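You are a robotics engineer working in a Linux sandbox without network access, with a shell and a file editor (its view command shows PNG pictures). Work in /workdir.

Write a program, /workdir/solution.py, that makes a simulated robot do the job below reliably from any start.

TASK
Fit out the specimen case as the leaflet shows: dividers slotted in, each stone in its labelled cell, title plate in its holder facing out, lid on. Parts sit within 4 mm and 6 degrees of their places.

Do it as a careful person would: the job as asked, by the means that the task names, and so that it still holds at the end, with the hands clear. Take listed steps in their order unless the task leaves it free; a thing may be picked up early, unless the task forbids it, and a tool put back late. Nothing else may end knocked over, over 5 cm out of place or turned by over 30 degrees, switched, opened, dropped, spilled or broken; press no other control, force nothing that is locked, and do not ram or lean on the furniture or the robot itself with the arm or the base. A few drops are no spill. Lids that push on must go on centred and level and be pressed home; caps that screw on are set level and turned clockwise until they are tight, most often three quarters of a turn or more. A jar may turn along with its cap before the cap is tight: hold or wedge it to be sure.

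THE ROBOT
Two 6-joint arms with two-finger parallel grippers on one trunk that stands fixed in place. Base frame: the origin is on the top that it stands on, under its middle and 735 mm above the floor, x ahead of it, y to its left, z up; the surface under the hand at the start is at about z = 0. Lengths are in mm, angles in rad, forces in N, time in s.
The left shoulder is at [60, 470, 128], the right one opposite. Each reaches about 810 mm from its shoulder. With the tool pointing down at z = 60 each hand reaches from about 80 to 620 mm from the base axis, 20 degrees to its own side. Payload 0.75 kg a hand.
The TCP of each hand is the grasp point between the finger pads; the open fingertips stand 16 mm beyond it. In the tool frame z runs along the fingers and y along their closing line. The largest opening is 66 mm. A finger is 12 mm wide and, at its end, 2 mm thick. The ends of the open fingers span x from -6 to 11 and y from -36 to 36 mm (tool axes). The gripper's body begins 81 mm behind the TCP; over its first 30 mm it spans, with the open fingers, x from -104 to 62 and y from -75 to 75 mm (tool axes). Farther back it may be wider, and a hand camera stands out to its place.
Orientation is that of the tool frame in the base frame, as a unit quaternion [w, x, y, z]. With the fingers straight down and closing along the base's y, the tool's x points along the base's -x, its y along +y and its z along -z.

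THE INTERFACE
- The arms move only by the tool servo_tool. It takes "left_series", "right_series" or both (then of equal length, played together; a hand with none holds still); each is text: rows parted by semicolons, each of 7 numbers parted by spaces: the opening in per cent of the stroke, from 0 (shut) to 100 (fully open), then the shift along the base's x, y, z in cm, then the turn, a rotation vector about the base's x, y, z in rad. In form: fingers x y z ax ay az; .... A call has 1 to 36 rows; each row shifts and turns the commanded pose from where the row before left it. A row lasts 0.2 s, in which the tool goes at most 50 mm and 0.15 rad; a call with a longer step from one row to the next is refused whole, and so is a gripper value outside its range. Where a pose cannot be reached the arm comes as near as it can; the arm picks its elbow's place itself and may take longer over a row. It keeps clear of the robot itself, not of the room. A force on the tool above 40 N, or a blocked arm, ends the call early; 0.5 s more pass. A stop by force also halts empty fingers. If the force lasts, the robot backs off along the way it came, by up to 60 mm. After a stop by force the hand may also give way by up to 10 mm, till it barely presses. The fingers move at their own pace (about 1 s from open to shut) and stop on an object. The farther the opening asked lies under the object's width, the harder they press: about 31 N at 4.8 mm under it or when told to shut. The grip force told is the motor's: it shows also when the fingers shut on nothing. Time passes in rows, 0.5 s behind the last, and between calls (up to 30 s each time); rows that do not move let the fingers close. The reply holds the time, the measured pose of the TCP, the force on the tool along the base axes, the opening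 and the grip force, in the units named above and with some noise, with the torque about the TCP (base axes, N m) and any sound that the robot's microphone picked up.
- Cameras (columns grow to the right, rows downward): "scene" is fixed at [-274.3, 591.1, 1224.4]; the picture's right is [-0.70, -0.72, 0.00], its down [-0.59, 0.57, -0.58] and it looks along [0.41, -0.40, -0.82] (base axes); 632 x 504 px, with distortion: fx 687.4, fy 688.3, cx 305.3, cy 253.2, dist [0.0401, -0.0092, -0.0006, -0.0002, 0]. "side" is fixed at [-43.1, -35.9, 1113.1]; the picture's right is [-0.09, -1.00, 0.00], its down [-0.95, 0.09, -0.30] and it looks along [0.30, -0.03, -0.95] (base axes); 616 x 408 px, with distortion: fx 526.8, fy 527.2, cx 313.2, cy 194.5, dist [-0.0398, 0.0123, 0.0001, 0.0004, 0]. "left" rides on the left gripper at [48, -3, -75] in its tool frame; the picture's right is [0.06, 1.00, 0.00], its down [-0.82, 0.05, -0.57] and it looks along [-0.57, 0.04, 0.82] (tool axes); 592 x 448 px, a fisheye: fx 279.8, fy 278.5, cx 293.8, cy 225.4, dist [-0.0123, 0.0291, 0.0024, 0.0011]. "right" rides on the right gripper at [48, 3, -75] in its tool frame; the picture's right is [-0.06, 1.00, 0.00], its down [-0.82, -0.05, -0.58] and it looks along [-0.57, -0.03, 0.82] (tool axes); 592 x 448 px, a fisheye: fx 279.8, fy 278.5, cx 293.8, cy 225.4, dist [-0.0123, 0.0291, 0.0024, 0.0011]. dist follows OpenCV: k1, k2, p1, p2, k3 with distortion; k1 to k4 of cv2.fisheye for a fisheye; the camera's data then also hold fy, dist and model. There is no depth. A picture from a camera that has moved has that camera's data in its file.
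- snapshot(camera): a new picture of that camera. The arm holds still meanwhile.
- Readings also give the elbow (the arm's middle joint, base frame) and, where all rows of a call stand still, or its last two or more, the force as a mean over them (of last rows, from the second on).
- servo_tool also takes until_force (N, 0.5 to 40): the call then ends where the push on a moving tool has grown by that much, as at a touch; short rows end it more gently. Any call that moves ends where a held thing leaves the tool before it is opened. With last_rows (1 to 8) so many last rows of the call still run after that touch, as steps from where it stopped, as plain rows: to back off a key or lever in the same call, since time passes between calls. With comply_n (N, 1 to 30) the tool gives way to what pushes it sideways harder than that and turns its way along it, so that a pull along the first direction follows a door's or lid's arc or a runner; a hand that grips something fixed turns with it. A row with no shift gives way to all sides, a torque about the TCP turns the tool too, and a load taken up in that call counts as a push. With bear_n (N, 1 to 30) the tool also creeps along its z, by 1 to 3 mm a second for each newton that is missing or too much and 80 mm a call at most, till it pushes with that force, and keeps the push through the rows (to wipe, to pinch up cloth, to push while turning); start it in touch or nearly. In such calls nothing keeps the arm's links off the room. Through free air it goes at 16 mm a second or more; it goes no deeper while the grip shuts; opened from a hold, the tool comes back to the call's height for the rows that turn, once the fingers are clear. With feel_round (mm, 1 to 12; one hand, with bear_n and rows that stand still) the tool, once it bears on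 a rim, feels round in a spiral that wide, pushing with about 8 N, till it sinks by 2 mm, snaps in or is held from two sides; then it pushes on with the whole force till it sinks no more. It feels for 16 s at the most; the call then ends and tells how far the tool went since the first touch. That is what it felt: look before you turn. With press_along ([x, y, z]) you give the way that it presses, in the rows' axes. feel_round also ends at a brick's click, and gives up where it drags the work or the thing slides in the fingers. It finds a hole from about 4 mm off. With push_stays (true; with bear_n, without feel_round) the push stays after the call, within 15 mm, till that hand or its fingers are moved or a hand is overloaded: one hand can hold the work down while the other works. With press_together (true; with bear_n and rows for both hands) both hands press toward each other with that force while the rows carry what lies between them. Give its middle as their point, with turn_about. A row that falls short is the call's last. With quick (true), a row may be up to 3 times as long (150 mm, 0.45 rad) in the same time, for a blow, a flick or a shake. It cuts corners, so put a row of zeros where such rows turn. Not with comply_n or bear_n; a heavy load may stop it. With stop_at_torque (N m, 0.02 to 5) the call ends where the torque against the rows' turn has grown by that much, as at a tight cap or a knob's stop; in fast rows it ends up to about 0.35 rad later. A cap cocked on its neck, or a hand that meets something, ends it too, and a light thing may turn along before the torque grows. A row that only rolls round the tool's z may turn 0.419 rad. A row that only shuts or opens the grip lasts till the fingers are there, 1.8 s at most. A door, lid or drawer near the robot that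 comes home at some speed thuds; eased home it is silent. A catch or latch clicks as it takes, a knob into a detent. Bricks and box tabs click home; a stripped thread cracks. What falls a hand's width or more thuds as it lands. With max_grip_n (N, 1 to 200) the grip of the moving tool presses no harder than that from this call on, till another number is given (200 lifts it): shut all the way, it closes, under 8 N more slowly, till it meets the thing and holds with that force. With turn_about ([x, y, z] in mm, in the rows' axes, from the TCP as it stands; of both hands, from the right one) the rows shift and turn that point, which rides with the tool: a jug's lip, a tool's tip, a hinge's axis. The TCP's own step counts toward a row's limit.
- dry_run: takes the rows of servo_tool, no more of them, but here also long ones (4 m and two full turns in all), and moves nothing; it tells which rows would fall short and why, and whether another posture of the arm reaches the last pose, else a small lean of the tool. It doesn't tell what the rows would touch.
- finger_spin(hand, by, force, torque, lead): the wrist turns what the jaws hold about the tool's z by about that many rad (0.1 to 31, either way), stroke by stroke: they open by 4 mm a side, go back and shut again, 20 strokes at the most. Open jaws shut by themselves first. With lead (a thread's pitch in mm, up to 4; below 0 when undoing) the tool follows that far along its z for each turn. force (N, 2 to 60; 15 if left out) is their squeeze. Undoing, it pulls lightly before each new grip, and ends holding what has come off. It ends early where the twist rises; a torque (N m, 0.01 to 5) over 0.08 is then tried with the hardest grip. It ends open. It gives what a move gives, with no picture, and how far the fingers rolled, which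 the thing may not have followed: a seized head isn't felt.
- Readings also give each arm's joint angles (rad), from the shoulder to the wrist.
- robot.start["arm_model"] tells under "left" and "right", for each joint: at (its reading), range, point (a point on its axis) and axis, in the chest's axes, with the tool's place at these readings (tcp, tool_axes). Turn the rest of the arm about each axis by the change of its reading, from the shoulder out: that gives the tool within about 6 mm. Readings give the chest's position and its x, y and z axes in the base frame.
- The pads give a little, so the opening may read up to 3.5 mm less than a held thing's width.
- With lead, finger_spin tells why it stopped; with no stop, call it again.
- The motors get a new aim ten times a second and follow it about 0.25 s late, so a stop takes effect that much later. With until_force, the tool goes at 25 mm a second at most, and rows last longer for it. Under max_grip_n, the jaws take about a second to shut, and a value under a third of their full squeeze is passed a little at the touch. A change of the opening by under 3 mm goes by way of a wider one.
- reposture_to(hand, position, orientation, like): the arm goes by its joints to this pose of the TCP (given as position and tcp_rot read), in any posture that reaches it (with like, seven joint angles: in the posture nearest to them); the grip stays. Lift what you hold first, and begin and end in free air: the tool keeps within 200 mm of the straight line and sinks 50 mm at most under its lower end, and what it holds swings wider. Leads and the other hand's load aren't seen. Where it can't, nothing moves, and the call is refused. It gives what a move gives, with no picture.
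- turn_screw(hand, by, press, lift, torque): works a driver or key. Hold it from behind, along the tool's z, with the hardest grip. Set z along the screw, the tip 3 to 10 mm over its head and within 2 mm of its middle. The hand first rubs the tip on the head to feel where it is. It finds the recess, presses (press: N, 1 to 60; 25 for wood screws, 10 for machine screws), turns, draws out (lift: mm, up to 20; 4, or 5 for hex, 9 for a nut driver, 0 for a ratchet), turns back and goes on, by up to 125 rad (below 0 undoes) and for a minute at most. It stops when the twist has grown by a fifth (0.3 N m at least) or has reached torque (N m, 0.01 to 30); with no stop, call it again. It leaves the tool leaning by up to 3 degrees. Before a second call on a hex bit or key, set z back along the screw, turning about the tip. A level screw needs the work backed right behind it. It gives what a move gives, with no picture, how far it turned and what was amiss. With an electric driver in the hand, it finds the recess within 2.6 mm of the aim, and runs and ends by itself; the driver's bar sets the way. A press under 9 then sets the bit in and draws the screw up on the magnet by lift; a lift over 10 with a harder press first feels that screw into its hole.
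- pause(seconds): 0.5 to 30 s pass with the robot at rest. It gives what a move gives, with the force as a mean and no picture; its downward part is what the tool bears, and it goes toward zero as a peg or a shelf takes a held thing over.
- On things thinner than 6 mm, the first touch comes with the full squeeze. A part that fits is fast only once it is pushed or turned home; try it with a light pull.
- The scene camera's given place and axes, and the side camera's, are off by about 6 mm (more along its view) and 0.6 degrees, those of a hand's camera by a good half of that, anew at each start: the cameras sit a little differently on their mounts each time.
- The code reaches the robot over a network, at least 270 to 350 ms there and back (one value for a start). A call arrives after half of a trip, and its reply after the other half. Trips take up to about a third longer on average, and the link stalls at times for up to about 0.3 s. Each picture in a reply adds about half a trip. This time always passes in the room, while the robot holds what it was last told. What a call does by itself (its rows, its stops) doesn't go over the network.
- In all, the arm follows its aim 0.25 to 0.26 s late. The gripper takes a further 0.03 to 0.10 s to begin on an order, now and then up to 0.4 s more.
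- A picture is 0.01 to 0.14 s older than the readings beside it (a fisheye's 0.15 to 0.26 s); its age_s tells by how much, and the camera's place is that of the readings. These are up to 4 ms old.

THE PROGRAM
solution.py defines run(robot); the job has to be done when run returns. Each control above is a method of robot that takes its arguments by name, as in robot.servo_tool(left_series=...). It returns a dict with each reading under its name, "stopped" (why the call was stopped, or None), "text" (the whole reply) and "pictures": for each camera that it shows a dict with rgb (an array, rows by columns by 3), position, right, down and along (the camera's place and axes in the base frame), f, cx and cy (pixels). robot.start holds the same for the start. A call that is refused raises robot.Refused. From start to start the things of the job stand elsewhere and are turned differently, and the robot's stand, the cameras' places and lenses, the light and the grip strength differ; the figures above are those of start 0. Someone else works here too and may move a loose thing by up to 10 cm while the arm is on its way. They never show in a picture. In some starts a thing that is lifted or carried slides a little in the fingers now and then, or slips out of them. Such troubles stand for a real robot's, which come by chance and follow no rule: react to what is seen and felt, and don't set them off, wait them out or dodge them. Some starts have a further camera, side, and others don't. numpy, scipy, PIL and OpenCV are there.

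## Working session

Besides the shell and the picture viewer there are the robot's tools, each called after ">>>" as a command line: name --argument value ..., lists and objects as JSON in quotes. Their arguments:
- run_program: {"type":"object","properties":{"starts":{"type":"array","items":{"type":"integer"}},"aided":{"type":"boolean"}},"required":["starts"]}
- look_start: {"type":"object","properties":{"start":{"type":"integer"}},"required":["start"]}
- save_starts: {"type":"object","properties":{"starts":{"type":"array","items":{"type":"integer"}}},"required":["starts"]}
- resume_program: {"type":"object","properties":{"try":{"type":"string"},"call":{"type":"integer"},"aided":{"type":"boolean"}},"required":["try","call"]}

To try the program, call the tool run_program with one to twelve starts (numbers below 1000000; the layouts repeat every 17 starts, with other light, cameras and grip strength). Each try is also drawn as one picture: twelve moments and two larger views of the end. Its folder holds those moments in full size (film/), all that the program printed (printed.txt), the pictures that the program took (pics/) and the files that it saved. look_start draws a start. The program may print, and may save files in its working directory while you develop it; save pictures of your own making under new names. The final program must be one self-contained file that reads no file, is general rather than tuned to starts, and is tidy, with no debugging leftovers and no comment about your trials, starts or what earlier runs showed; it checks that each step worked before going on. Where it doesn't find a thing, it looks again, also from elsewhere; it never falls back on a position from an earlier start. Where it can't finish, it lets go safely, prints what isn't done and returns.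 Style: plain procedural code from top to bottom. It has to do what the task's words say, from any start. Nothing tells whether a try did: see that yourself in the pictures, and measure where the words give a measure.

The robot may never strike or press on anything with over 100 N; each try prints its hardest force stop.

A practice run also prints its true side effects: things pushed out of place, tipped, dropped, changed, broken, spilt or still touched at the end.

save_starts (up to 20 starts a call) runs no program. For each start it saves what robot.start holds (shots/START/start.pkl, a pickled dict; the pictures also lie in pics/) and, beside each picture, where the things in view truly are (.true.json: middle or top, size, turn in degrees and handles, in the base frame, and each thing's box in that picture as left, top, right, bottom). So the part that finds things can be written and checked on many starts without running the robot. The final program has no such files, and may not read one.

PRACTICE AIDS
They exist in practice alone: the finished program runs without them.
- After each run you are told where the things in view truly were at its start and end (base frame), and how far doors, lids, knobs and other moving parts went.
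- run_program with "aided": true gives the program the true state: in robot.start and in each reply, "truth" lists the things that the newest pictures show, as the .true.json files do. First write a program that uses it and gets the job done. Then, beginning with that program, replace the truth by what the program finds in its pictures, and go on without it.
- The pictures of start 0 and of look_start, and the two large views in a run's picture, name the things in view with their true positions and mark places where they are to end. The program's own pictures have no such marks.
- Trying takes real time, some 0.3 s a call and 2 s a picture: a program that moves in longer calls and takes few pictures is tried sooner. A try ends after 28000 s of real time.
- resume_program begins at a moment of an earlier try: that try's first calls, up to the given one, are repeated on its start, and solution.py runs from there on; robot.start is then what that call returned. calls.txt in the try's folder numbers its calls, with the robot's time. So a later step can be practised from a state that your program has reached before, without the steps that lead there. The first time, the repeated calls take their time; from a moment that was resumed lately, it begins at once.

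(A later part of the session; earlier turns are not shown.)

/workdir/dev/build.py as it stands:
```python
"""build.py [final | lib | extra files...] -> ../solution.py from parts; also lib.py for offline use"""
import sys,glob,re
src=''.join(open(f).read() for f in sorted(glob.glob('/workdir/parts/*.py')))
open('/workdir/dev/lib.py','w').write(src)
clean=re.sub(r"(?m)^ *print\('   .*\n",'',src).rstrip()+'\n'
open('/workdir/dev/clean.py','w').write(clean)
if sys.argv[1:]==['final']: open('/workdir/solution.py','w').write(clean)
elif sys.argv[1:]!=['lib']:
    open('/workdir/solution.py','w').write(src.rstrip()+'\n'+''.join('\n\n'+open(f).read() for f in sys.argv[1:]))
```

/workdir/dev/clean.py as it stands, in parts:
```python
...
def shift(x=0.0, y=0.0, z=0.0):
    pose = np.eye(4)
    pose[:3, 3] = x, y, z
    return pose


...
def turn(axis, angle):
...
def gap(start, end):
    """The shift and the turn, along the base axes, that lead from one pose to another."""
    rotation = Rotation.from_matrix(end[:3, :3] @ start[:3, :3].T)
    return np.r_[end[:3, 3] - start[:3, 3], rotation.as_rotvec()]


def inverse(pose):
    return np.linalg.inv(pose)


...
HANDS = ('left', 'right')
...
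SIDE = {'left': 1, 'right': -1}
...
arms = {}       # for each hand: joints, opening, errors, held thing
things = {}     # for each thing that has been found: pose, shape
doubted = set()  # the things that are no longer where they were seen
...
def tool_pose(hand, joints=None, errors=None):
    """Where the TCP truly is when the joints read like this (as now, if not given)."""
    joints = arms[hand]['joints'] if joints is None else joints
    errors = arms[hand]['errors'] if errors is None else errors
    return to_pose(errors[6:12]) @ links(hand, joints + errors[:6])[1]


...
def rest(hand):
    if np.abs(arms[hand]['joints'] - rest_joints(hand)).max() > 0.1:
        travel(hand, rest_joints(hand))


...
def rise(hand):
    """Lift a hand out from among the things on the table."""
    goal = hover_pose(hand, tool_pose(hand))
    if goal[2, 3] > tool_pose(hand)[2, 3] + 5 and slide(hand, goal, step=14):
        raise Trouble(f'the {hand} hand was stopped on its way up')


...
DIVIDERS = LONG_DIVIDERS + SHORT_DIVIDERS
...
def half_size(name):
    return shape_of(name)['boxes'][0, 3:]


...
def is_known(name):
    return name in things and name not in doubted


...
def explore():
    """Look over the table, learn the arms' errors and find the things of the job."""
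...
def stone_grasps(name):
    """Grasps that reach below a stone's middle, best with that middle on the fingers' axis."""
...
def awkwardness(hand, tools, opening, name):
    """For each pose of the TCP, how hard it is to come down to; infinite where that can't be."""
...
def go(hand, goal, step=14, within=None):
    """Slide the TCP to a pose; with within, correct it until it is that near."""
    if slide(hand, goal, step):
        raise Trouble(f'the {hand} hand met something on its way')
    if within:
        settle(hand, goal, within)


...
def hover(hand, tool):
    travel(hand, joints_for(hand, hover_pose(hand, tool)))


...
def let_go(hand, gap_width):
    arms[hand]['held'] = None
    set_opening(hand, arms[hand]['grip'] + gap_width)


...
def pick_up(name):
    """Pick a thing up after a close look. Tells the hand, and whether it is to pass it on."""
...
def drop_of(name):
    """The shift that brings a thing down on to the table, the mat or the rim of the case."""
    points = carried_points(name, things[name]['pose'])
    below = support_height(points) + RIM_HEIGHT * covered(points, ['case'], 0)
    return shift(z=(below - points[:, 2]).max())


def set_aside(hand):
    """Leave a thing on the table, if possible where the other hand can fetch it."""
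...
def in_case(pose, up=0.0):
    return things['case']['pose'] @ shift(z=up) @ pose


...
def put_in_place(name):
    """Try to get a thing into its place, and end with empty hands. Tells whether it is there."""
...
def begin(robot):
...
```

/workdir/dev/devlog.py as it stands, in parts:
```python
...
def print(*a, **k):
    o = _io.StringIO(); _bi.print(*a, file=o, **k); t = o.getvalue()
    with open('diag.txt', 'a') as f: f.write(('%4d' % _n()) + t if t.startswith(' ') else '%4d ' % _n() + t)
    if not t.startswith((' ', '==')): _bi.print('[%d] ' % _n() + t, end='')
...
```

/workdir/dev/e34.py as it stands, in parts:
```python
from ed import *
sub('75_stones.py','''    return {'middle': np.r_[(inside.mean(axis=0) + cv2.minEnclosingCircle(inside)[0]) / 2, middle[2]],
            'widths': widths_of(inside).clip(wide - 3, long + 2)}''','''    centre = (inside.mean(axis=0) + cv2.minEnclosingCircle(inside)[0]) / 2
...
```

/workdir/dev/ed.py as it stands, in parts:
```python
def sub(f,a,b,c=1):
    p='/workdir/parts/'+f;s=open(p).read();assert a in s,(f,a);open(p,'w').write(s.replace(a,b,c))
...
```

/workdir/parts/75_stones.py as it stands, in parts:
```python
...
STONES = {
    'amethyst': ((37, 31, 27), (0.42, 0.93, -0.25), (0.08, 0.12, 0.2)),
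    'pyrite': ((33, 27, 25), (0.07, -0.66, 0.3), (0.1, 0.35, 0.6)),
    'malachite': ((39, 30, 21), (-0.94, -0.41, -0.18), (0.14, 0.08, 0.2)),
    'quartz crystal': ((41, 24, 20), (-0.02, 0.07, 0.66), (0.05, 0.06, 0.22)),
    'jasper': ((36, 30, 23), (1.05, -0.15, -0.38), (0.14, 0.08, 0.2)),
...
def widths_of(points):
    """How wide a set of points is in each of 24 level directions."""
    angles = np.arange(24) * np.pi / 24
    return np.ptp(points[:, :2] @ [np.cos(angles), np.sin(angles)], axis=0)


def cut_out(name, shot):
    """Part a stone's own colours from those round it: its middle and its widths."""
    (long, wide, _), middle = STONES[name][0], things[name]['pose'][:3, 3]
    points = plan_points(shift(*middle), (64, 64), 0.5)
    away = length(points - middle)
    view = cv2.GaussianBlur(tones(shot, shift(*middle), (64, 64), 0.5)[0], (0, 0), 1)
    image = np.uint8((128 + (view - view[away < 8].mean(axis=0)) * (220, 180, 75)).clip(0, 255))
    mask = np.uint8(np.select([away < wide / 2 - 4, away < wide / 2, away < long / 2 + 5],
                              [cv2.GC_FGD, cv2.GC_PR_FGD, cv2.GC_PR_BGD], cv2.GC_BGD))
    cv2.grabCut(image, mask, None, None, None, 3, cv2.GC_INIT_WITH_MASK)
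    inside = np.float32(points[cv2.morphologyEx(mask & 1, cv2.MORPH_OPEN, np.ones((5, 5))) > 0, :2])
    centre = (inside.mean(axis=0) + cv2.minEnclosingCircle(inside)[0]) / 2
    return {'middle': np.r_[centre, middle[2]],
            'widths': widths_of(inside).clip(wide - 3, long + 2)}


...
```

```bash
cd /workdir/dev; cat > e35.py <<'EOF'
from ed import *
sub('75_stones.py','''    return {'middle': np.r_[centre, middle[2]],
            'widths': widths_of(inside).clip(wide - 3, long + 2)}''','''    widths = widths_of(inside)
    return {'middle': np.r_[centre, middle[2]],
            'widths': np.minimum(widths - widths.min() + wide - 1, long + 1)}''')
EOF
python e35.py
cat > x8.py <<'EOF'
def beside_mast(name, r, b, rel):
    hand, _ = pick_up(name)
    holds, costs = stone_grasps(name)
    s = SIDE[hand]
    V = shift(r*np.cos(s*b), r*np.sin(s*b), half_size(name)[2] + 4) @ turn('z', s*b + np.pi/2 + rel)
    cost = costs + awkwardness(hand, V @ holds, arms[hand]['grip'] + 10, name)
    print('beside mast', name, hand, cost.min().round(), V[:3, 3].round())
    if not np.isfinite(cost.min()):
        return set_aside(hand)
    tool = V @ holds[cost.argmin()]
    hover(hand, tool)
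    go(hand, tool, within=1.6)
    print('miss', gap(tool, tool_pose(hand)).round(1))
    let_go(hand, 8)
    things[name]['pose'] = drop_of(name) @ things[name]['pose']
    rise(hand)
    doubted.add(name)


_insert_stone = insert_stone
RNG = [None]
def insert_stone(hand, name, release, shot):
    if RNG[0].random() < 0.3:
        a = RNG[0].uniform(0, 6.28)
        hold = inverse(arms[hand]['in_hand'])
        for up in (0, 3, 6, 9):
            other = shift(5.5 * np.cos(a), 5.5 * np.sin(a), up) @ release
            if np.isfinite(awkwardness(hand, (in_case(other) @ hold)[None], arms[hand]['grip'] + 8, name)[0]):
                print('   test offset', up)
                release = other
                break
    return _insert_stone(hand, name, release, shot)


def run(robot):
    begin(robot)
    explore()
    for name in DIVIDERS:
        put_in_place(name)
    rng = RNG[0] = np.random.default_rng(int(abs(robot.start['left_position'][1]) * 100))
    chosen = rng.choice(['quartz crystal', 'quartz crystal', 'ammonite', 'jasper'])
    for name in STONES:
        if name == chosen and is_known(name):
            try:
                beside_mast(name, rng.uniform(70, 76), rng.uniform(0.1, 1.4), rng.uniform(-0.5, 0.5))
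            except Trouble as t:
                print('test', t)
        put_in_place(name)
    print('nudged', nudged)
    for hand in HANDS: rest(hand)
EOF
python build.py x8.py devlog.py; awk 'length>100' clean.py
```

```text
(no output)
```

>>> run_program --starts '[210,212,213,214,215,218]' --aided true

```text
start 210: the program ran to its end; ended at 1539 s after 584 calls; force stops 2, the hardest at 40 N; side effects: none; picture: runs/024_start210/film.png
truly, at the start (base frame, mm): specimen case middle [353.0, 90.0, 35.0], turned -5.0 degrees; short divider middle [470.0, -250.0, 22.0], turned -90.0 degrees; short divider middle [430.0, -250.0, 22.0], turned -90.0 degrees; short divider middle [390.0, -250.0, 22.0], turned -90.0 degrees; long divider middle [200.0, 345.0, 22.0], turned -90.0 degrees; long divider middle [255.0, 345.0, 22.0], turned -90.0 degrees; amethyst cluster middle [256.0, -66.0, 23.0], turned -161.0 degrees; pyrite cube middle [324.0, -144.0, 22.0], turned 43.0 degrees; malachite pebble middle [106.0, 65.0, 11.0], turned -10.0 degrees; quartz crystal middle [265.0, -437.0, 10.0], turned 156.0 degrees; jasper pebble middle [404.0, -92.0, 21.0], turned -1.0 degrees; fossil ammonite middle [195.0, -206.0, 17.0], turned 121.0 degrees; sodalite stone middle [328.0, -210.0, 22.0], turned -168.0 degrees; sulphur lump middle [67.0, 159.0, 13.0], turned -162.0 degrees; obsidian stone middle [175.0, 43.0, 20.0], turned -22.0 degrees; rose quartz middle [127.0, -325.0, 13.0], turned 151.0 degrees
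truly, at the end (base frame, mm): specimen case middle [355.0, 34.0, 35.0], turned 4.0 degrees; short divider middle [293.0, 33.0, 32.0], turned -86.0 degrees; short divider middle [416.0, 42.0, 32.0], turned 94.0 degrees; short divider middle [355.0, 37.0, 32.0], turned 94.0 degrees; long divider middle [357.0, 6.0, 32.0], turned -176.0 degrees; long divider middle [352.0, 68.0, 32.0], turned 4.0 degrees; amethyst cluster middle [260.0, 91.0, 33.0], turned 154.0 degrees; pyrite cube middle [318.0, 97.0, 32.0], turned 92.0 degrees; malachite pebble middle [381.0, 104.0, 30.0], turned 98.0 degrees; quartz crystal middle [443.0, 108.0, 29.0], turned -82.0 degrees; jasper pebble middle [59.0, -11.0, 12.0], turned -36.0 degrees; fossil ammonite middle [324.0, 36.0, 27.0], turned -79.0 degrees; sodalite stone middle [386.0, 39.0, 32.0], turned 75.0 degrees; sulphur lump middle [448.0, 45.0, 32.0], turned -105.0 degrees; obsidian stone middle [267.0, -31.0, 30.0], turned 12.0 degrees; rose quartz middle [329.0, -28.0, 32.0], turned -34.0 degrees
[276] quartz crystal: the fingers did not close on the quartz crystal
[327] beside mast jasper right 4.0 [ 67. -22.  16.]
[332] miss [ 0.2  1.8  3.   0.  -0.  -0. ]
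[352] jasper: the left hand does not get down to the jasper
[359] jasper: the left hand does not get down to the jasper
[366] jasper: the left hand does not get down to the jasper
[373] jasper: the left hand does not get down to the jasper
[376] jasper: no hand can get hold of the jasper
[376] jasper: no hand can get hold of the jasper
[376] jasper: no hand can get hold of the jasper
[376] jasper: no hand can get hold of the jasper
[376] jasper: no hand can get hold of the jasper
[376] jasper: no hand can get hold of the jasper
[500] fossil urchin: the right arm was stopped on its way
[502] fossil urchin: the right arm was stopped on its way
[506] fossil urchin: the case is not where it was
[518] fossil urchin: no hand can get hold of the fossil urchin
[528] fossil urchin: the fingers did not close on the fossil urchin
[540] fossil urchin: the fingers did not close on the fossil urchin
[550] fossil urchin: the fingers did not close on the fossil urchin
[583] nudged ['amethyst', 'quartz crystal', 'rose quartz', 'fossil urchin', 'fossil urchin', 'fossil urchin', 'carnelian']

start 212: the program ran to its end; ended at 1386 s after 541 calls; force stops 0; side effects: none; picture: runs/024_start212/film.png
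truly, at the start (base frame, mm): specimen case middle [397.0, -50.0, 35.0], turned -90.0 degrees; short divider middle [520.0, -350.0, 22.0], turned -90.0 degrees; short divider middle [480.0, -350.0, 22.0], turned -90.0 degrees; short divider middle [440.0, -350.0, 22.0], turned -90.0 degrees; long divider middle [250.0, 245.0, 22.0], turned -90.0 degrees; long divider middle [305.0, 245.0, 22.0], turned -90.0 degrees; amethyst cluster middle [137.0, -112.0, 14.0], turned -102.0 degrees; pyrite cube middle [446.0, -228.0, 22.0], turned -86.0 degrees; malachite pebble middle [100.0, -282.0, 11.0], turned -83.0 degrees; quartz crystal middle [207.0, -271.0, 10.0], turned -95.0 degrees; jasper pebble middle [231.0, -547.0, 12.0], turned -37.0 degrees; fossil ammonite middle [161.0, -187.0, 8.0], turned -60.0 degrees; sodalite stone middle [378.0, -310.0, 22.0], turned -168.0 degrees; sulphur lump middle [248.0, -11.0, 22.0], turned -172.0 degrees; obsidian stone middle [399.0, -378.0, 20.0], turned 32.0 degrees; rose quartz middle [676.0, -310.0, 13.0], turned 4.0 degrees
truly, at the end (base frame, mm): specimen case middle [385.0, -33.0, 35.0], turned -92.0 degrees; short divider middle [388.0, -34.0, 32.0], turned -2.0 degrees; short divider middle [390.0, 28.0, 32.0], turned -2.0 degrees; short divider middle [386.0, -95.0, 32.0], turned -2.0 degrees; long divider middle [357.0, -33.0, 32.0], turned 88.0 degrees; long divider middle [419.0, -35.0, 32.0], turned 88.0 degrees; amethyst cluster middle [455.0, 56.0, 33.0], turned -62.0 degrees; pyrite cube middle [449.0, -7.0, 32.0], turned -138.0 degrees; malachite pebble middle [447.0, -66.0, 30.0], turned -3.0 degrees; quartz crystal middle [447.0, -129.0, 29.0], turned 133.0 degrees; jasper pebble middle [392.0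, 59.0, 31.0], turned -85.0 degrees; fossil ammonite middle [389.0, -3.0, 27.0], turned -122.0 degrees; sodalite stone middle [388.0, -65.0, 32.0], turned -111.0 degrees; sulphur lump middle [385.0, -128.0, 32.0], turned 88.0 degrees; obsidian stone middle [337.0, 46.0, 30.0], turned 10.0 degrees; rose quartz middle [326.0, 2.0, 32.0], turned -12.0 degrees
[102] first long divider: the first long divider does not go into its slots
[282] beside mast quartz crystal right 9.0 [ 13. -71.  14.]
[287] miss [ 1.2 -0.8 36.4  0.  -0.   0. ]
[424] obsidian: the fingers did not close on the obsidian
[442] obsidian: the case is not where it was
[454] obsidian: there is no room for the fingers beside the obsidian
[495] fossil urchin: the fingers did not close on the fossil urchin
[507] fossil urchin: the fingers did not close on the fossil urchin
[540] nudged ['pyrite', 'sulphur', 'obsidian', 'obsidian', 'obsidian', 'fossil urchin', 'fossil urchin', 'carnelian']

start 213: the program ran to its end; ended at 1446 s after 551 calls; force stops 0; side effects: none; picture: runs/024_start213/film.png
truly, at the start (base frame, mm): specimen case middle [397.0, 50.0, 35.0], turned -90.0 degrees; short divider middle [520.0, -250.0, 22.0], turned -90.0 degrees; short divider middle [480.0, -250.0, 22.0], turned -90.0 degrees; short divider middle [440.0, -250.0, 22.0], turned -90.0 degrees; long divider middle [250.0, 345.0, 22.0], turned -90.0 degrees; long divider middle [305.0, 345.0, 22.0], turned -90.0 degrees; amethyst cluster middle [206.0, -29.0, 18.0], turned -178.0 degrees; pyrite cube middle [341.0, -118.0, 22.0], turned -36.0 degrees; malachite pebble middle [211.0, -287.0, 17.0], turned -22.0 degrees; quartz crystal middle [285.0, -205.0, 19.0], turned -136.0 degrees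; jasper pebble middle [393.0, -451.0, 12.0], turned 157.0 degrees; fossil ammonite middle [171.0, -365.0, 8.0], turned 159.0 degrees; sodalite stone middle [161.0, 23.0, 13.0], turned -43.0 degrees; sulphur lump middle [172.0, 131.0, 13.0], turned 34.0 degrees; obsidian stone middle [94.0, -147.0, 11.0], turned -166.0 degrees; rose quartz middle [640.0, -268.0, 13.0], turned 137.0 degrees
truly, at the end (base frame, mm): specimen case middle [397.0, 50.0, 35.0], turned -90.0 degrees; short divider middle [400.0, -12.0, 32.0], turned 0.0 degrees; short divider middle [400.0, 111.0, 32.0], turned 0.0 degrees; short divider middle [400.0, 50.0, 32.0], turned 180.0 degrees; long divider middle [431.0, 49.0, 32.0], turned 90.0 degrees; long divider middle [369.0, 50.0, 32.0], turned -90.0 degrees; amethyst cluster middle [464.0, 142.0, 33.0], turned -117.0 degrees; pyrite cube middle [460.0, 81.0, 32.0], turned 98.0 degrees; malachite pebble middle [462.0, 18.0, 30.0], turned 28.0 degrees; quartz crystal middle [27.0, -68.0, 10.0], turned 154.0 degrees; jasper pebble middle [400.0, 144.0, 31.0], turned -91.0 degrees; fossil ammonite middle [399.0, 80.0, 27.0], turned 136.0 degrees; sodalite stone middle [400.0, 19.0, 32.0], turned -15.0 degrees; sulphur lump middle [398.0, -43.0, 32.0], turned 1.0 degrees; obsidian stone middle [339.0, 142.0, 30.0], turned -174.0 degrees; rose quartz middle [340.0, 80.0, 32.0], turned 165.0 degrees
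[122] second long divider: the second long divider does not go into its slots
[240] pyrite: the fingers did not close on the pyrite
[331] beside mast quartz crystal right 8.0 [ 24. -70.  14.]
[336] miss [ 6.8  0.  -5.3 -0.  -0.  -0. ]
[353] quartz crystal: the right arm has no free way
[354] quartz crystal: the right arm has no free way
[355] quartz crystal: the right arm has no free way
[356] quartz crystal: the right arm has no free way
[357] quartz crystal: the right arm has no free way
[358] quartz crystal: the right arm has no free way
[359] quartz crystal: the right arm has no free way
[360] quartz crystal: the right arm has no free way
[361] quartz crystal: the right arm has no free way
[362] quartz crystal: the right arm has no free way
[550] nudged ['amethyst', 'pyrite', 'malachite', 'sulphur', 'rose quartz']

start 214: the program ran to its end; ended at 2001 s after 786 calls; force stops 0; side effects: none; picture: runs/024_start214/film.png
truly, at the start (base frame, mm): specimen case middle [397.0, 50.0, 35.0], turned -90.0 degrees; short divider middle [520.0, -250.0, 22.0], turned -90.0 degrees; short divider middle [480.0, -250.0, 22.0], turned -90.0 degrees; short divider middle [440.0, -250.0, 22.0], turned -90.0 degrees; long divider middle [250.0, 345.0, 22.0], turned -90.0 degrees; long divider middle [305.0, 345.0, 22.0], turned -90.0 degrees; amethyst cluster middle [119.0, -278.0, 14.0], turned -149.0 degrees; pyrite cube middle [184.0, -339.0, 13.0], turned 156.0 degrees; malachite pebble middle [190.0, 63.0, 11.0], turned -145.0 degrees; quartz crystal middle [144.0, -100.0, 10.0], turned 161.0 degrees; jasper pebble middle [258.0, -450.0, 12.0], turned 49.0 degrees; fossil ammonite middle [151.0, -38.0, 8.0], turned 72.0 degrees;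 sodalite stone middle [378.0, -210.0, 22.0], turned -168.0 degrees; sulphur lump middle [367.0, -141.0, 22.0], turned -101.0 degrees; obsidian stone middle [249.0, -231.0, 20.0], turned 173.0 degrees; rose quartz middle [353.0, -468.0, 13.0], turned -109.0 degrees
truly, at the end (base frame, mm): specimen case middle [397.0, 50.0, 35.0], turned -90.0 degrees; short divider middle [520.0, -250.0, 22.0], turned -90.0 degrees; short divider middle [155.0, 200.0, 13.0], turned 90.0 degrees; short divider middle [199.0, -137.0, 13.0], turned 90.0 degrees; long divider middle [109.0, 124.0, 13.0], turned -90.0 degrees; long divider middle [369.0, 50.0, 32.0], turned -90.0 degrees; amethyst cluster middle [462.0, 141.0, 33.0], turned 51.0 degrees; pyrite cube middle [461.0, 80.0, 32.0], turned 33.0 degrees; malachite pebble middle [462.0, 21.0, 30.0], turned 155.0 degrees; quartz crystal middle [459.0, -42.0, 29.0], turned -29.0 degrees; jasper pebble middle [401.0, 145.0, 32.0], turned -5.0 degrees; fossil ammonite middle [401.0, 80.0, 27.0], turned 73.0 degrees; sodalite stone middle [400.0, 20.0, 32.0], turned -22.0 degrees; sulphur lump middle [400.0, -44.0, 32.0], turned -87.0 degrees; obsidian stone middle [339.0, 142.0, 30.0], turned 138.0 degrees; rose quartz middle [337.0, 81.0, 32.0], turned -154.0 degrees
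3] first short divider: the left arm has no free way
[214] first short divider: the left arm has no free way
[215] first short divider: the left arm has no free way
[216] first short divider: the left arm has no free way
[217] first short divider: the left arm has no free way
[218] first short divider: the left arm has no free way
[219] first short divider: the left arm has no free way
[220] first short divider: the left arm has no free way
[232] second short divider: the right arm has no free way
[233] second short divider: the right arm has no free way
[234] second short divider: the right arm has no free way
[235] second short divider: the right arm has no free way
[236] second short divider: the right arm has no free way
[237] second short divider: the right arm has no free way
[238] second short divider: the right arm has no free way
[239] second short divider: the right arm has no free way
[240] second short divider: the right arm has no free way
[241] second short divider: the right arm has no free way
[246] third short divider: no hand can get hold of the third short divider
[246] third short divider: no hand can get hold of the third short divider
[246] third short divider: no hand can get hold of the third short divider
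[246] third short divider: no hand can get hold of the third short divider
[246] third short divider: no hand can get hold of the third short divider
[246] third short divider: no hand can get hold of the third short divider
[246] third short divider: no hand can get hold of the third short divider
[246] third short divider: no hand can get hold of the third short divider
[246] third short divider: no hand can get hold of the third short divider
[246] third short divider: no hand can get hold of the third short divider
[278] amethyst: the left arm has no free way
[324] beside mast quartz crystal right 3.0 [ 42. -63.  14.]
[329] miss [-1.2 -1.  -0.5 -0.   0.  -0. ]
[348] quartz crystal: the right hand does not get down to the quartz crystal
[367] quartz crystal: the right arm has no free way
[370] quartz crystal: the right arm has no free way
[373] quartz crystal: the right arm has no free way
[391] jasper: the jasper has slipped out of the fingers
[452] sodalite: the sodalite has slipped out of the fingers
[679] fossil urchin: the fossil urchin is nowhere to be seen
[784] carnelian: the carnelian is nowhere to be seen
[784] nudged ['amethyst', 'quartz crystal', 'quartz crystal', 'quartz crystal', 'jasper', 'sodalite', 'obsidian']

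start 215: the program ran to its end; ended at 1329 s after 507 calls; force stops 0; side effects: none; picture: runs/024_start215/film.png
truly, at the start (base frame, mm): specimen case middle [397.0, 50.0, 35.0], turned -90.0 degrees; short divider middle [520.0, -250.0, 22.0], turned -90.0 degrees; short divider middle [480.0, -250.0, 22.0], turned -90.0 degrees; short divider middle [440.0, -250.0, 22.0], turned -90.0 degrees; long divider middle [250.0, 345.0, 22.0], turned -90.0 degrees; long divider middle [305.0, 345.0, 22.0], turned -90.0 degrees; amethyst cluster middle [64.0, -229.0, 14.0], turned -177.0 degrees; pyrite cube middle [143.0, -13.0, 13.0], turned 34.0 degrees; malachite pebble middle [244.0, 74.0, 20.0], turned -149.0 degrees; quartz crystal middle [626.0, -202.0, 10.0], turned 90.0 degrees; jasper pebble middle [618.0, -276.0, 12.0], turned 142.0 degrees; fossil ammonite middle [383.0, -150.0, 17.0], turned -160.0 degrees; sodalite stone middle [378.0, -210.0, 22.0], turned -168.0 degrees; sulphur lump middle [112.0, -99.0, 13.0], turned -12.0 degrees; obsidian stone middle [147.0, -359.0, 11.0], turned -15.0 degrees; rose quartz middle [306.0, -437.0, 13.0], turned -110.0 degrees
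truly, at the end (base frame, mm): specimen case middle [395.0, 47.0, 35.0], turned -89.0 degrees; short divider middle [400.0, -14.0, 32.0], turned 1.0 degrees; short divider middle [398.0, 110.0, 32.0], turned 1.0 degrees; short divider middle [399.0, 48.0, 32.0], turned -179.0 degrees; long divider middle [430.0, 48.0, 32.0], turned 91.0 degrees; long divider middle [368.0, 47.0, 32.0], turned -89.0 degrees; amethyst cluster middle [460.0, 142.0, 33.0], turned -129.0 degrees; pyrite cube middle [460.0, 80.0, 32.0], turned -1.0 degrees; malachite pebble middle [461.0, 19.0, 30.0], turned 136.0 degrees; quartz crystal middle [463.0, -46.0, 29.0], turned -23.0 degrees; jasper pebble middle [398.0, 142.0, 31.0], turned -92.0 degrees; fossil ammonite middle [398.0, 79.0, 27.0], turned -76.0 degrees; sodalite stone middle [401.0, 16.0, 32.0], turned -155.0 degrees; sulphur lump middle [400.0, -47.0, 32.0], turned -81.0 degrees; obsidian stone middle [338.0, 140.0, 30.0], turned -38.0 degrees; rose quartz middle [338.0, 79.0, 32.0], turned 84.0 degrees
[280] beside mast quartz crystal right 9.0 [72. -8. 14.]
[284] miss [-0.2 -0.8  0.3  0.   0.  -0. ]
[506] nudged ['pyrite', 'jasper', 'ammonite']

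start 218: the program ran to its end; ended at 1869 s after 763 calls; force stops 0; side effects: none; picture: runs/024_start218/film.png
truly, at the start (base frame, mm): specimen case middle [397.0, 50.0, 35.0], turned -90.0 degrees; short divider middle [520.0, -250.0, 22.0], turned -90.0 degrees; short divider middle [480.0, -250.0, 22.0], turned -90.0 degrees; short divider middle [440.0, -250.0, 22.0], turned -90.0 degrees; long divider middle [250.0, 345.0, 22.0], turned -90.0 degrees; long divider middle [305.0, 345.0, 22.0], turned -90.0 degrees; amethyst cluster middle [373.0, -442.0, 14.0], turned 40.0 degrees; pyrite cube middle [400.0, -281.0, 22.0], turned 72.0 degrees; malachite pebble middle [141.0, -31.0, 11.0], turned -4.0 degrees; quartz crystal middle [160.0, -203.0, 10.0], turned 146.0 degrees; jasper pebble middle [317.0, -200.0, 21.0], turned 139.0 degrees; fossil ammonite middle [386.0, -207.0, 17.0], turned 129.0 degrees; sodalite stone middle [158.0, -310.0, 13.0], turned 11.0 degrees; sulphur lump middle [282.0, -137.0, 22.0], turned 104.0 degrees; obsidian stone middle [150.0, -131.0, 11.0], turned -114.0 degrees; rose quartz middle [288.0, -449.0, 13.0], turned -115.0 degrees
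truly, at the end (base frame, mm): specimen case middle [411.0, -3.0, 35.0], turned -90.0 degrees; short divider middle [414.0, -64.0, 32.0], turned 0.0 degrees; short divider middle [414.0, -2.0, 32.0], turned 0.0 degrees; short divider middle [414.0, 59.0, 32.0], turned 180.0 degrees; long divider middle [445.0, -2.0, 32.0], turned 90.0 degrees; long divider middle [383.0, -2.0, 32.0], turned -90.0 degrees; amethyst cluster middle [477.0, 93.0, 33.0], turned -128.0 degrees; pyrite cube middle [475.0, 29.0, 32.0], turned 44.0 degrees; malachite pebble middle [487.0, -42.0, 30.0], turned -132.0 degrees; quartz crystal middle [475.0, -96.0, 29.0], turned 136.0 degrees; jasper pebble middle [415.0, 90.0, 31.0], turned 94.0 degrees; fossil ammonite middle [415.0, 28.0, 27.0], turned -156.0 degrees; sodalite stone middle [414.0, -33.0, 32.0], turned -111.0 degrees; sulphur lump middle [416.0, -96.0, 32.0], turned 159.0 degrees; obsidian stone middle [351.0, 89.0, 30.0], turned -113.0 degrees; rose quartz middle [351.0, 27.0, 32.0], turned 17.0 degrees
[362] malachite: the fingers did not close on the malachite
[372] malachite: the fingers did not close on the malachite
[375] malachite: there is no room for the fingers beside the malachite
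[382] beside mast quartz crystal right 5.0 [ 49. -58.  14.]
[384] miss [-0.8 -0.6  0.2 -0.   0.  -0. ]
[386] test the right hand was stopped on its way up
[389] quartz crystal: the quartz crystal is not where it was
[410] quartz crystal: the quartz crystal is not where it was
[434] quartz crystal: the case is not where it was
[711] fossil urchin: the fossil urchin has slipped out of the fingers
[723] fossil urchin: the fingers did not close on the fossil urchin
[732] fossil urchin: the fingers did not close on the fossil urchin
[762] nudged ['pyrite', 'malachite', 'malachite', 'malachite', 'quartz crystal', 'jasper', 'sodalite', 'sulphur', 'sulphur', 'sulphur', 'obsidian', 'rose quartz', 'fossil urchin', 'fossil urchin', 'fossil urchin', 'carnelian']
```

```bash
cd /workdir/runs; head -130 024_start214/diag.txt | cut -c1-170
```

```text
  78   calibration 22 [11, 11] 2
  78   find mat 0.74 [381.  48.   9.] 0
  78   find leaflet 0.41 [ 795. -177.   -0.] 0
  78   find lid 0.82 [437. 343.  17.] 0
  78   find first long divider 0.76 [252. 343.  22.] -90
  78   find second long divider 0.74 [307. 343.  22.] -90
  78   find first short divider 0.77 [ 481. -253.   22.] -90
  78   find second short divider 0.75 [ 441. -253.   22.] -90
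  78   find third short divider 0.66 [ 520. -253.   22.] 90
  78   find third short divider 0.66 [ 520. -253.   22.] 90
  78   find title plate 0.75 [246. -32.  24.] -91
  82   amethyst 0.8 next 8.0/11.5 [ 119. -279.   14.]
  82   pyrite 4.8 next 5.3/6.4 [ 186. -341.   12.]
  82   malachite 0.4 next 8.0/12.3 [190.  61.  10.]
  82   quartz crystal 0.5 next 6.2/5.3 [ 148. -103.   10.]
  82   jasper 0.4 next 8.0/12.5 [ 258. -453.   12.]
  82   ammonite 0.3 next 8.0/7.8 [152. -40.   8.]
  82   sodalite 1.3 next 8.0/12.1 [ 378. -211.   22.]
  82   sulphur 1.5 next 8.0/5.8 [ 368. -142.   22.]
  82   obsidian 0.6 next 7.9/6.2 [ 252. -233.   20.]
  82   rose quartz 0.9 next 6.7/5.3 [ 353. -471.   12.]
  82   seat True 346.4 346.4 [-181.2  295.   -10.6   -0.     0.1    0. ]
  82   options [(24.9, 'left', 24, True), (25.8, 'left', 13, True), (25.8, 'left', 13, True)]
  84   confirm first long divider 0.8 [ 0.2 -0.4 -0.  -0.  -0.  -0.1]
  85   at grasp [-0.8  1.   0.3 -0.   0.   0.1]
  86   grip left first long divider 4.3 3.4
  91   seat True 330.5 330.9 [-322.1   71.5  -19.2   -0.1   -0.1    0.2]
  91   options [(24.6, 'left', 24, True), (25.2, 'right', 24, True), (25.6, 'left', 13, True), (26.2, 'right', 13, True), (25.6, 'left', 13, True), (26.2, 'right', 13, Tr
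  93   confirm first long divider 0.56 [ 0.3 -0.1  0.  -0.  -0.   0.1]
  94   at grasp [-0.4  0.6 -1.2 -0.  -0.1 -0.1]
  95   grip left first long divider 4.5 3.4
 100   seat True 330.2 330.6 [-321.9   71.1  -19.    -0.2   -0.1    0.2]
 100   options [(24.6, 'left', 24, True), (25.2, 'right', 24, True), (25.6, 'left', 13, True), (26.2, 'right', 13, True), (25.6, 'left', 13, True), (26.2, 'right', 13, Tr
 102   confirm first long divider 0.56 [ 0.2 -0.6  0.  -0.   0.   0.2]
 103   at grasp [-1.1  0.8  0.   0.1  0.1 -0.1]
 104   grip left first long divider 4.5 3.4
 109   seat True 330.0 330.5 [-321.9   70.2  -19.4   -0.    -0.     0.2]
 109   options [(24.6, 'left', 24, True), (25.2, 'right', 24, True), (25.6, 'left', 13, True), (26.2, 'right', 13, True), (25.6, 'left', 13, True), (26.2, 'right', 13, Tr
 111   confirm first long divider 0.55 [ 0.   0.1  0.  -0.  -0.   0.1]
 113   at grasp [ 0.1  1.2  0.2  0.2 -0.   0.1]
 114   grip left first long divider 4.7 3.4
 119   seat True 329.9 330.4 [-321.6   71.2  -19.2   -0.1   -0.1    0.2]
 119   options [(24.6, 'left', 24, True), (25.2, 'right', 24, True), (25.6, 'left', 13, True), (26.2, 'right', 13, True), (25.6, 'left', 13, True), (26.2, 'right', 13, Tr
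 121   confirm first long divider 0.59 [-0.1  0.9 -0.  -0.  -0.   0.1]
 122   at grasp [-0.4  0.7 -0.3  0.1  0.  -0.2]
 123   grip left first long divider 5.2 3.4
 128   seat True 330.5 331.0 [-322.1   71.5  -19.    -0.2    0.1    0.2]
 128   options [(24.6, 'left', 24, True), (25.2, 'right', 24, True), (25.6, 'left', 13, True), (26.2, 'right', 13, True), (25.6, 'left', 13, True), (26.2, 'right', 13, Tr
 130   confirm first long divider 0.57 [ 0.2 -0.3  0.   0.  -0.   0.1]
 131   at grasp [ 0.4 -0.7  0.6 -0.1 -0.1  0.1]
 132   grip left first long divider 4.5 3.4
 137   seat True 329.8 330.1 [-321.2   72.2  -19.     0.2   -0.     0.2]
 137   options [(24.6, 'left', 24, True), (25.2, 'right', 24, True), (25.6, 'left', 13, True), (26.2, 'right', 13, True), (25.6, 'left', 13, True), (26.2, 'right', 13, Tr
 139   confirm first long divider 0.59 [-0.2 -0.3 -0.  -0.  -0.   0.1]
 140   at grasp [-0.4  1.1 -0.5  0.2 -0.  -0.1]
 141   grip left first long divider 4.4 3.4
 146   seat True 331.0 331.7 [-322.4   72.3  -19.2    0.1    0.     0.3]
 146   options [(24.6, 'left', 24, True), (25.2, 'right', 24, True), (25.6, 'left', 13, True), (26.2, 'right', 13, True), (25.6, 'left', 13, True), (26.2, 'right', 13, Tr
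 148   confirm first long divider 0.57 [ 0.1  0.4  0.   0.  -0.   0.1]
 149   at grasp [ 0.4  0.7  0.7  0.  -0.2 -0.2]
 150   grip left first long divider 5.1 3.4
 155   seat True 331.4 332.2 [-322.8   72.6  -19.1    0.1    0.2    0.3]
 155   options [(24.6, 'left', 24, True), (25.2, 'right', 24, True), (25.6, 'left', 13, True), (26.2, 'right', 13, True), (25.6, 'left', 13, True), (26.2, 'right', 13, Tr
 157   confirm first long divider 0.6 [ 0.2  0.  -0.   0.  -0.   0.2]
 158   at grasp [ 0.4 -0.5 -1.1 -0.1 -0.  -0.1]
 159   grip left first long divider 4.5 3.4
 164   seat True 330.4 330.8 [-321.8   72.6  -19.3    0.1   -0.1    0.2]
 164   options [(24.6, 'left', 24, True), (25.2, 'right', 24, True), (25.6, 'left', 13, True), (26.2, 'right', 13, True), (25.6, 'left', 13, True), (26.2, 'right', 13, Tr
 166   confirm first long divider 0.56 [ 0.3 -1.2 -0.  -0.  -0.   0.1]
 167   at grasp [-0.8  0.6  0.9  0.  -0.  -0.1]
 168   grip left first long divider 4.4 3.4
 173   seat True 302.0 302.1 [-64.1 295.  -10.1  -0.    0.    0.1]
 173   options [(1.4, 'left', 24, False), (2.4, 'left', 13, False), (2.4, 'left', 13, False)]
 175   confirm second long divider 0.74 [ 0.  -0.7  0.  -0.  -0.  -0.2]
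 176   at grasp [ 0.2 -1.  -0.9 -0.   0.  -0.2]
 177   grip left second long divider 4.8 3.4
 180   confirm case 0.78 [-0.1  0.  -0.   0.1 -0.1  0.1]
 182   aligned 0.68 [ 0.2  0.2 -0.2  0.1  0.1 -0.1]
 182   held by left seen by ['left', 'right'] 0.7 [-1.3 -0.3  1.1  0.3 -0.1 -0. ]
 186   at 44 [-0.6  0.9 41.4  0.2  0.1 -0. ]
 187   at 20 [-0.4 -0.  22.6  0.1  0.  -0.2]
 188   aligned 0.66 [ 0.4  0.4 -0.1  0.1  0.1 -0.1]
 188   held by left seen by ['right'] 0.7 [-0.4 -0.  -0.3  0.  -0.2 -0. ]
 188   ends [22.  22.5]
 189   at -2 [-0.2  0.7  0.1 -0.  -0.1  0. ]
 190   aligned 0.62 [ 0.4  0.4  0.1 -0.  -0.1 -0.2]
 190   held by left seen by ['right'] 0.71 [ 0.3 -0.   0.3  0.  -0.1  0. ]
 190   ends [0.  0.7]
 193   aligned 0.65 [ 0.2  0.4 -0.   0.1  0.1 -0.1]
 193   seat quality 0.67
 193   seat True 0.6 1.9 [ 0.6  0.  -0.3  0.2 -1.8  0.3]
 193   seat True 371.3 491.6 [  79.8 -362.4  -10.5    0.     0.    89.4]
 193   options [(9.4, 'right', 24, True), (10.4, 'right', 13, True), (10.4, 'right', 13, True)]
 197   confirm first short divider 0.75 [-0.5  0.4 -0.  -0.   0.   0.1]
 198   at grasp [-0.1  0.   0.8  0.1  0.1 -0.1]
 199   grip right first short divider 4.3 3.0
 204   held by right seen by ['left'] 0.67 [ 0.3  0.7 12.1 -0.4 -1.1 -0.5]
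 208   grip left first short divider 4.4 2.7
 212 first short divider: the left arm has no free way
 213 first short divider: the left arm has no free way
 214 first short divider: the left arm has no free way
 215 first short divider: the left arm has no free way
 216 first short divider: the left arm has no free way
 217 first short divider: the left arm has no free way
 218 first short divider: the left arm has no free way
 219 first short divider: the left arm has no free way
 220 first short divider: the left arm has no free way
 225   seat True 303.5 420.0 [  39.7 -300.7  -10.1    0.     0.1   89.5]
 225   options [(3.8, 'right', 24, False), (4.8, 'right', 13, False), (4.8, 'right', 13, False)]
 227   confirm second short divider 0.77 [-0.1  0.9  0.  -0.   0.   0.1]
 229   at grasp [-0.4 -0.7  0.1 -0.  -0.1 -0.2]
 230   grip right second short divider 4.8 3.0
 232 second short divider: the right arm has no free way
 233 second short divider: the right arm has no free way
 234 second short divider: the right arm has no free way
 235 second short divider: the right arm has no free way
 236 second short divider: the right arm has no free way
 237 second short divider: the right arm has no free way
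 238 second short divider: the right arm has no free way
 239 second short divider: the right arm has no free way
 240 second short divider: the right arm has no free way
 241 second short divider: the right arm has no free way
 246   seat True 267.0 397.8 [ 119.2 -238.7  -10.3   -0.     0.    89.4]
 246   options []
 246 third short divider: no hand can get hold of the third short divider
 246   seat True 267.0 397.8 [ 119.2 -238.7  -10.3   -0.     0.    89.4]
 246   options []
 246 third short divider: no hand can get hold of the third short divider
 246   seat True 267.0 397.8 [ 119.2 -238.7  -10.3   -0.     0.    89.4]
 246   options []
```

```bash
cd /workdir/runs; awk '$1>=320 && $1<=376' 024_start210/diag.txt | cut -c1-220 | head -50; awk '$1>=480 && $1<=555' 024_start210/diag.txt | cut -c1-220
```

```text
 320   confirm jasper 0.3
 320   options [(6.4, 'right', 50, False), (8.9, 'right', 50, True), (6.8, 'right', 45, False), (9.3, 'right', 45, True), (7.3, 'right', 39, False), (9.9, 'right', 39, True)]
 325   at grasp [ 0.   0.7  0.7 -0.1 -0.2  0.3]
 326   grip right jasper 30.0 26.2
 327 beside mast jasper right 4.0 [ 67. -22.  16.]
 332 miss [ 0.2  1.8  3.   0.  -0.  -0. ]
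 343   jasper 1.1 next 8.0/0.0 [ 59. -11.  12.]
 343   off middle [-126.3  188.2]
 343   seat True 227.5 228.6 [-126.3  188.2  -19.8   -0.    -0.    -2.9]
 343   options [(12.2, 'left', 51, False), (13.3, 'right', 51, False), (15.1, 'left', 51, True), (15.0, 'right', 51, True), (12.7, 'left', 46, False), (13.8, 'right', 46, False), (15.6, 'left', 46, True), (15.4, 'right',
 346   confirm jasper 4.5
 346   options [(17.6, 'left', 48, False), (20.7, 'left', 48, True)]
 349   [349] left hand out of reach, approached as far as the arm can: row 4 (row 4: the arm would meet the robot's body; short by 4.0 mm and 0.0 rad)
 350   [350] left hand out of reach, approached as far as the arm can: row 1 (row 1: the arm would meet the robot's body; short by 14.0 mm and 0.017 rad)
 351   [351] left hand out of reach, approached as far as the arm can: row 1 (row 1: the arm would meet the robot's body; short by 14.0 mm and 0.017 rad)
 352   [352] left hand out of reach, approached as far as the arm can: row 1 (row 1: the arm would meet the robot's body; short by 15.0 mm and 0.017 rad)
 352   at grasp [ 1.7  1.  36.9  0.3  0.1 -0.2]
 352 jasper: the left hand does not get down to the jasper
 353   off middle [-129.6  190.5]
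 353   seat True 231.2 247.8 [-129.6  190.5  -19.8   -0.    -0.    64.3]
 353   options [(22.0, 'left', 48, False), (22.4, 'right', 48, False), (25.4, 'left', 48, True), (25.6, 'right', 48, True)]
 355   confirm jasper 2.1
 355   options [(21.5, 'left', 56, False), (23.9, 'left', 56, True), (21.7, 'left', 53, False), (24.1, 'left', 53, True)]
 356   [356] left hand out of reach, approached as far as the arm can: row 4 (row 4: the arm would meet the robot's body; short by 5.0 mm and 0.0 rad)
 357   [357] left hand out of reach, approached as far as the arm can: row 1 (row 1: the arm would meet the robot's body; short by 14.0 mm and 0.017 rad)
 358   [358] left hand out of reach, approached as far as the arm can: row 1 (row 1: the arm would meet the robot's body; short by 14.0 mm and 0.017 rad)
 359   [359] left hand out of reach, approached as far as the arm can: row 1 (row 1: the arm would meet the robot's body; short by 15.0 mm and 0.017 rad)
 359   at grasp [ 1.9  2.7 37.1  0.5 -0.3 -0. ]
 359 jasper: the left hand does not get down to the jasper
 360   off middle [-129.6  190.7]
 360   seat True 231.4 258.9 [-129.6  190.7  -19.8    0.    -0.1  -70. ]
 360   options [(26.5, 'left', 56, False), (29.5, 'right', 56, False), (28.9, 'left', 56, True), (29.0, 'right', 56, True), (26.7, 'left', 53, False), (29.8, 'right', 53, False), (29.1, 'left', 53, True), (29.3, 'right',
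 362   confirm jasper 1.7
 362   options [(27.3, 'left', 56, False), (29.7, 'left', 56, True), (27.6, 'left', 53, False), (30.0, 'left', 53, True)]
 363   [363] left hand out of reach, approached as far as the arm can: row 4 (row 4: the arm would meet the robot's body; short by 7.0 mm and 0.0 rad)
 364   [364] left hand out of reach, approached as far as the arm can: row 1 (row 1: the arm would meet the robot's body; short by 12.0 mm and 0.017 rad)
 365   [365] left hand out of reach, approached as far as the arm can: row 1 (row 1: the arm would meet the robot's body; short by 13.0 mm and 0.017 rad)
 366   [366] left hand out of reach, approached as far as the arm can: row 1 (row 1: the arm would meet the robot's body; short by 15.0 mm and 0.017 rad)
 366   at grasp [ 0.8  2.  38.4 -0.2  0.1 -0.4]
 366 jasper: the left hand does not get down to the jasper
 367   off middle [-129.6  191.3]
 367   seat True 231.9 259.0 [-129.6  191.3  -19.8    0.    -0.1  -70. ]
 367   options [(32.3, 'left', 56, False), (35.3, 'right', 56, False), (34.7, 'left', 56, True), (34.9, 'right', 56, True), (32.6, 'left', 53, False), (35.6, 'right', 53, False), (35.0, 'left', 53, True), (35.1, 'right',
 369   confirm jasper 1.9
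 369   options [(31.5, 'left', 56, False), (34.1, 'left', 56, True), (31.9, 'left', 52, False), (34.4, 'left', 52, True)]
 370   [370] left hand out of reach, approached as far as the arm can: row 4 (row 4: the arm would meet the robot's body; short by 8.0 mm and 0.0 rad)
 371   [371] left hand out of reach, approached as far as the arm can: row 1 (row 1: the arm would meet the robot's body; short by 14.0 mm and 0.017 rad)
 372   [372] left hand out of reach, approached as far as the arm can: row 1 (row 1: the arm would meet the robot's body; short by 14.0 mm and 0.017 rad)
 373   [373] left hand out of reach, approached as far as the arm can: row 1 (row 1: the arm would meet the robot's body; short by 14.0 mm and 0.017 rad)
 373   at grasp [-0.9  1.8 39.1  0.2  0.1 -0.2]
 486   aligned 0.71 [ 0.1  0.2 -0.1 -0.  -0.1 -0.1]
 486   in case rose quartz 1.1
 486   off middle [-2.  -1.6]
 486   seat True 2.6 12.1 [-2.  -1.6 -0.1  0.  -0.1 27. ]
 486   off middle [-233.7  285.9]
 486   seat True 369.8 380.2 [-233.7  285.9  -19.7    0.    -0.1   27. ]
 486   options [(8.9, 'left', 54, False), (6.1, 'right', 54, False), (8.8, 'right', 54, True), (9.8, 'left', 45, False), (7.1, 'right', 45, False), (9.7, 'right', 45, True), (14.0, 'left', 43, False), (7.1, 'right', 43, 
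 488   confirm fossil urchin -0.3
 488   options [(6.2, 'right', 55, False), (8.9, 'right', 55, True), (6.9, 'right', 47, False), (9.7, 'right', 47, True), (7.2, 'right', 44, False), (9.9, 'right', 44, True)]
 490   at grasp [ 0.4 -0.1  0.3 -0.1  0.1  0.2]
 491   grip right fossil urchin 35.0 34.3
 495   confirm case 0.87 [ 0.3  0.5 -0.1  0.2  0.   0.1]
 497   at [-3.4  0.9 -4.4  0.3  0.9  0. ] 7.0
 500   [500] stopped: stopped in row 3 (right hand): the force on the tool passed its limit at 40 N (the readings are from after the stop); the commanded pose is now the measured one
 500 fossil urchin: the right arm was stopped on its way
 502   [502] stopped: stopped in row 4 (right hand): the force on the tool passed its limit at 40 N (the readings are from after the stop); the commanded pose is now the measured one
 502 fossil urchin: the right arm was stopped on its way
 506   aligned 0.13 [ 0.7  0.3 -0.  -0.  -0.   0.1]
 506 fossil urchin: the case is not where it was
 514   find case 0.45 [351.  37.  19.] 95
 514   find case 0.45 [351.  37.  19.] 95
 514   off middle [48.1  9. ]
 514   seat True 49.1 52.5 [48.1  9.   3.3  0.3  0.8 -9.1]
 514   options [(6.9, 'left', 55, False), (8.6, 'right', 55, False), (10.6, 'left', 55, True)]
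 516   in case fossil urchin 0.72
 518   in case fossil urchin 0.99
 518   options []
 518 fossil urchin: no hand can get hold of the fossil urchin
 521   aligned 0.67 [ 0.4  0.1  0.8  0.1 -0.   0.1]
 521   in case fossil urchin 1.04
 521   off middle [-4.9  1.8]
 521   nudge right 19.6 43.0 [0.  0.  2.8]
 523   confirm case 0.78 [ 0.1 -0.3  0.6  0.  -0.1  0.1]
 526   at nudge [ 0.2 -0.3  1.5 -0.1 -0.1  0.2]
 527   grip right fossil urchin 37.5 0.0
 528 fossil urchin: the fingers did not close on the fossil urchin
 531   aligned 0.64 [ 0.5  0.3  0.8  0.1 -0.  -0. ]
 531   in case fossil urchin 1.04
 531   off middle [-3.6 -0.3]
 531   nudge right 14.3 43.0 [ 0.   0.  -0.2]
 533   confirm case 0.71 [-0.1  0.6  0.3 -0.   0.2  0. ]
 538   at nudge [ 0.6  0.6  1.6 -0.   0.1 -0.1]
 539   grip right fossil urchin 37.0 0.0
 540 fossil urchin: the fingers did not close on the fossil urchin
 543   aligned 0.71 [ 0.2 -0.6 -0.6 -0.1 -0.2 -0.2]
 543   in case fossil urchin 1.04
 543   off middle [ 0.8 -4.1]
 543   nudge left 18.7 43.0 [ 0.  -0.   2.8]
 546   confirm case 0.78 [-0.6  0.6  0.5  0.1 -0.  -0. ]
 548   at nudge [-0.8 -0.4 -1.6  0.1 -0.1  0. ]
 549   [549] stopped: stopped in row 4 (left hand): the held thing left the tool; the commanded pose is now the measured one
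 549   grip left fossil urchin 37.2 0.0
 550 fossil urchin: the fingers did not close on the fossil urchin
 554   aligned 0.66 [ 1.  -0.7 -0.6  0.1 -0.1  0.1]
 554   in case fossil urchin 1.04
 554   seat True 7.9 40.3 [-4.5 -6.4 -0.4  0.   0.2 84.9]
 554   off middle [-13.3 332.6]
 554   seat True 333.5 337.6 [-13.3 332.6 -20.3  -0.1   0.1 -12.1]
 554   options [(6.5, 'left', 46, False), (4.9, 'right', 46, False), (6.5, 'left', 46, False), (4.9, 'right', 46, False), (7.2, 'left', 35, False), (5.5, 'right', 35, False)]
```

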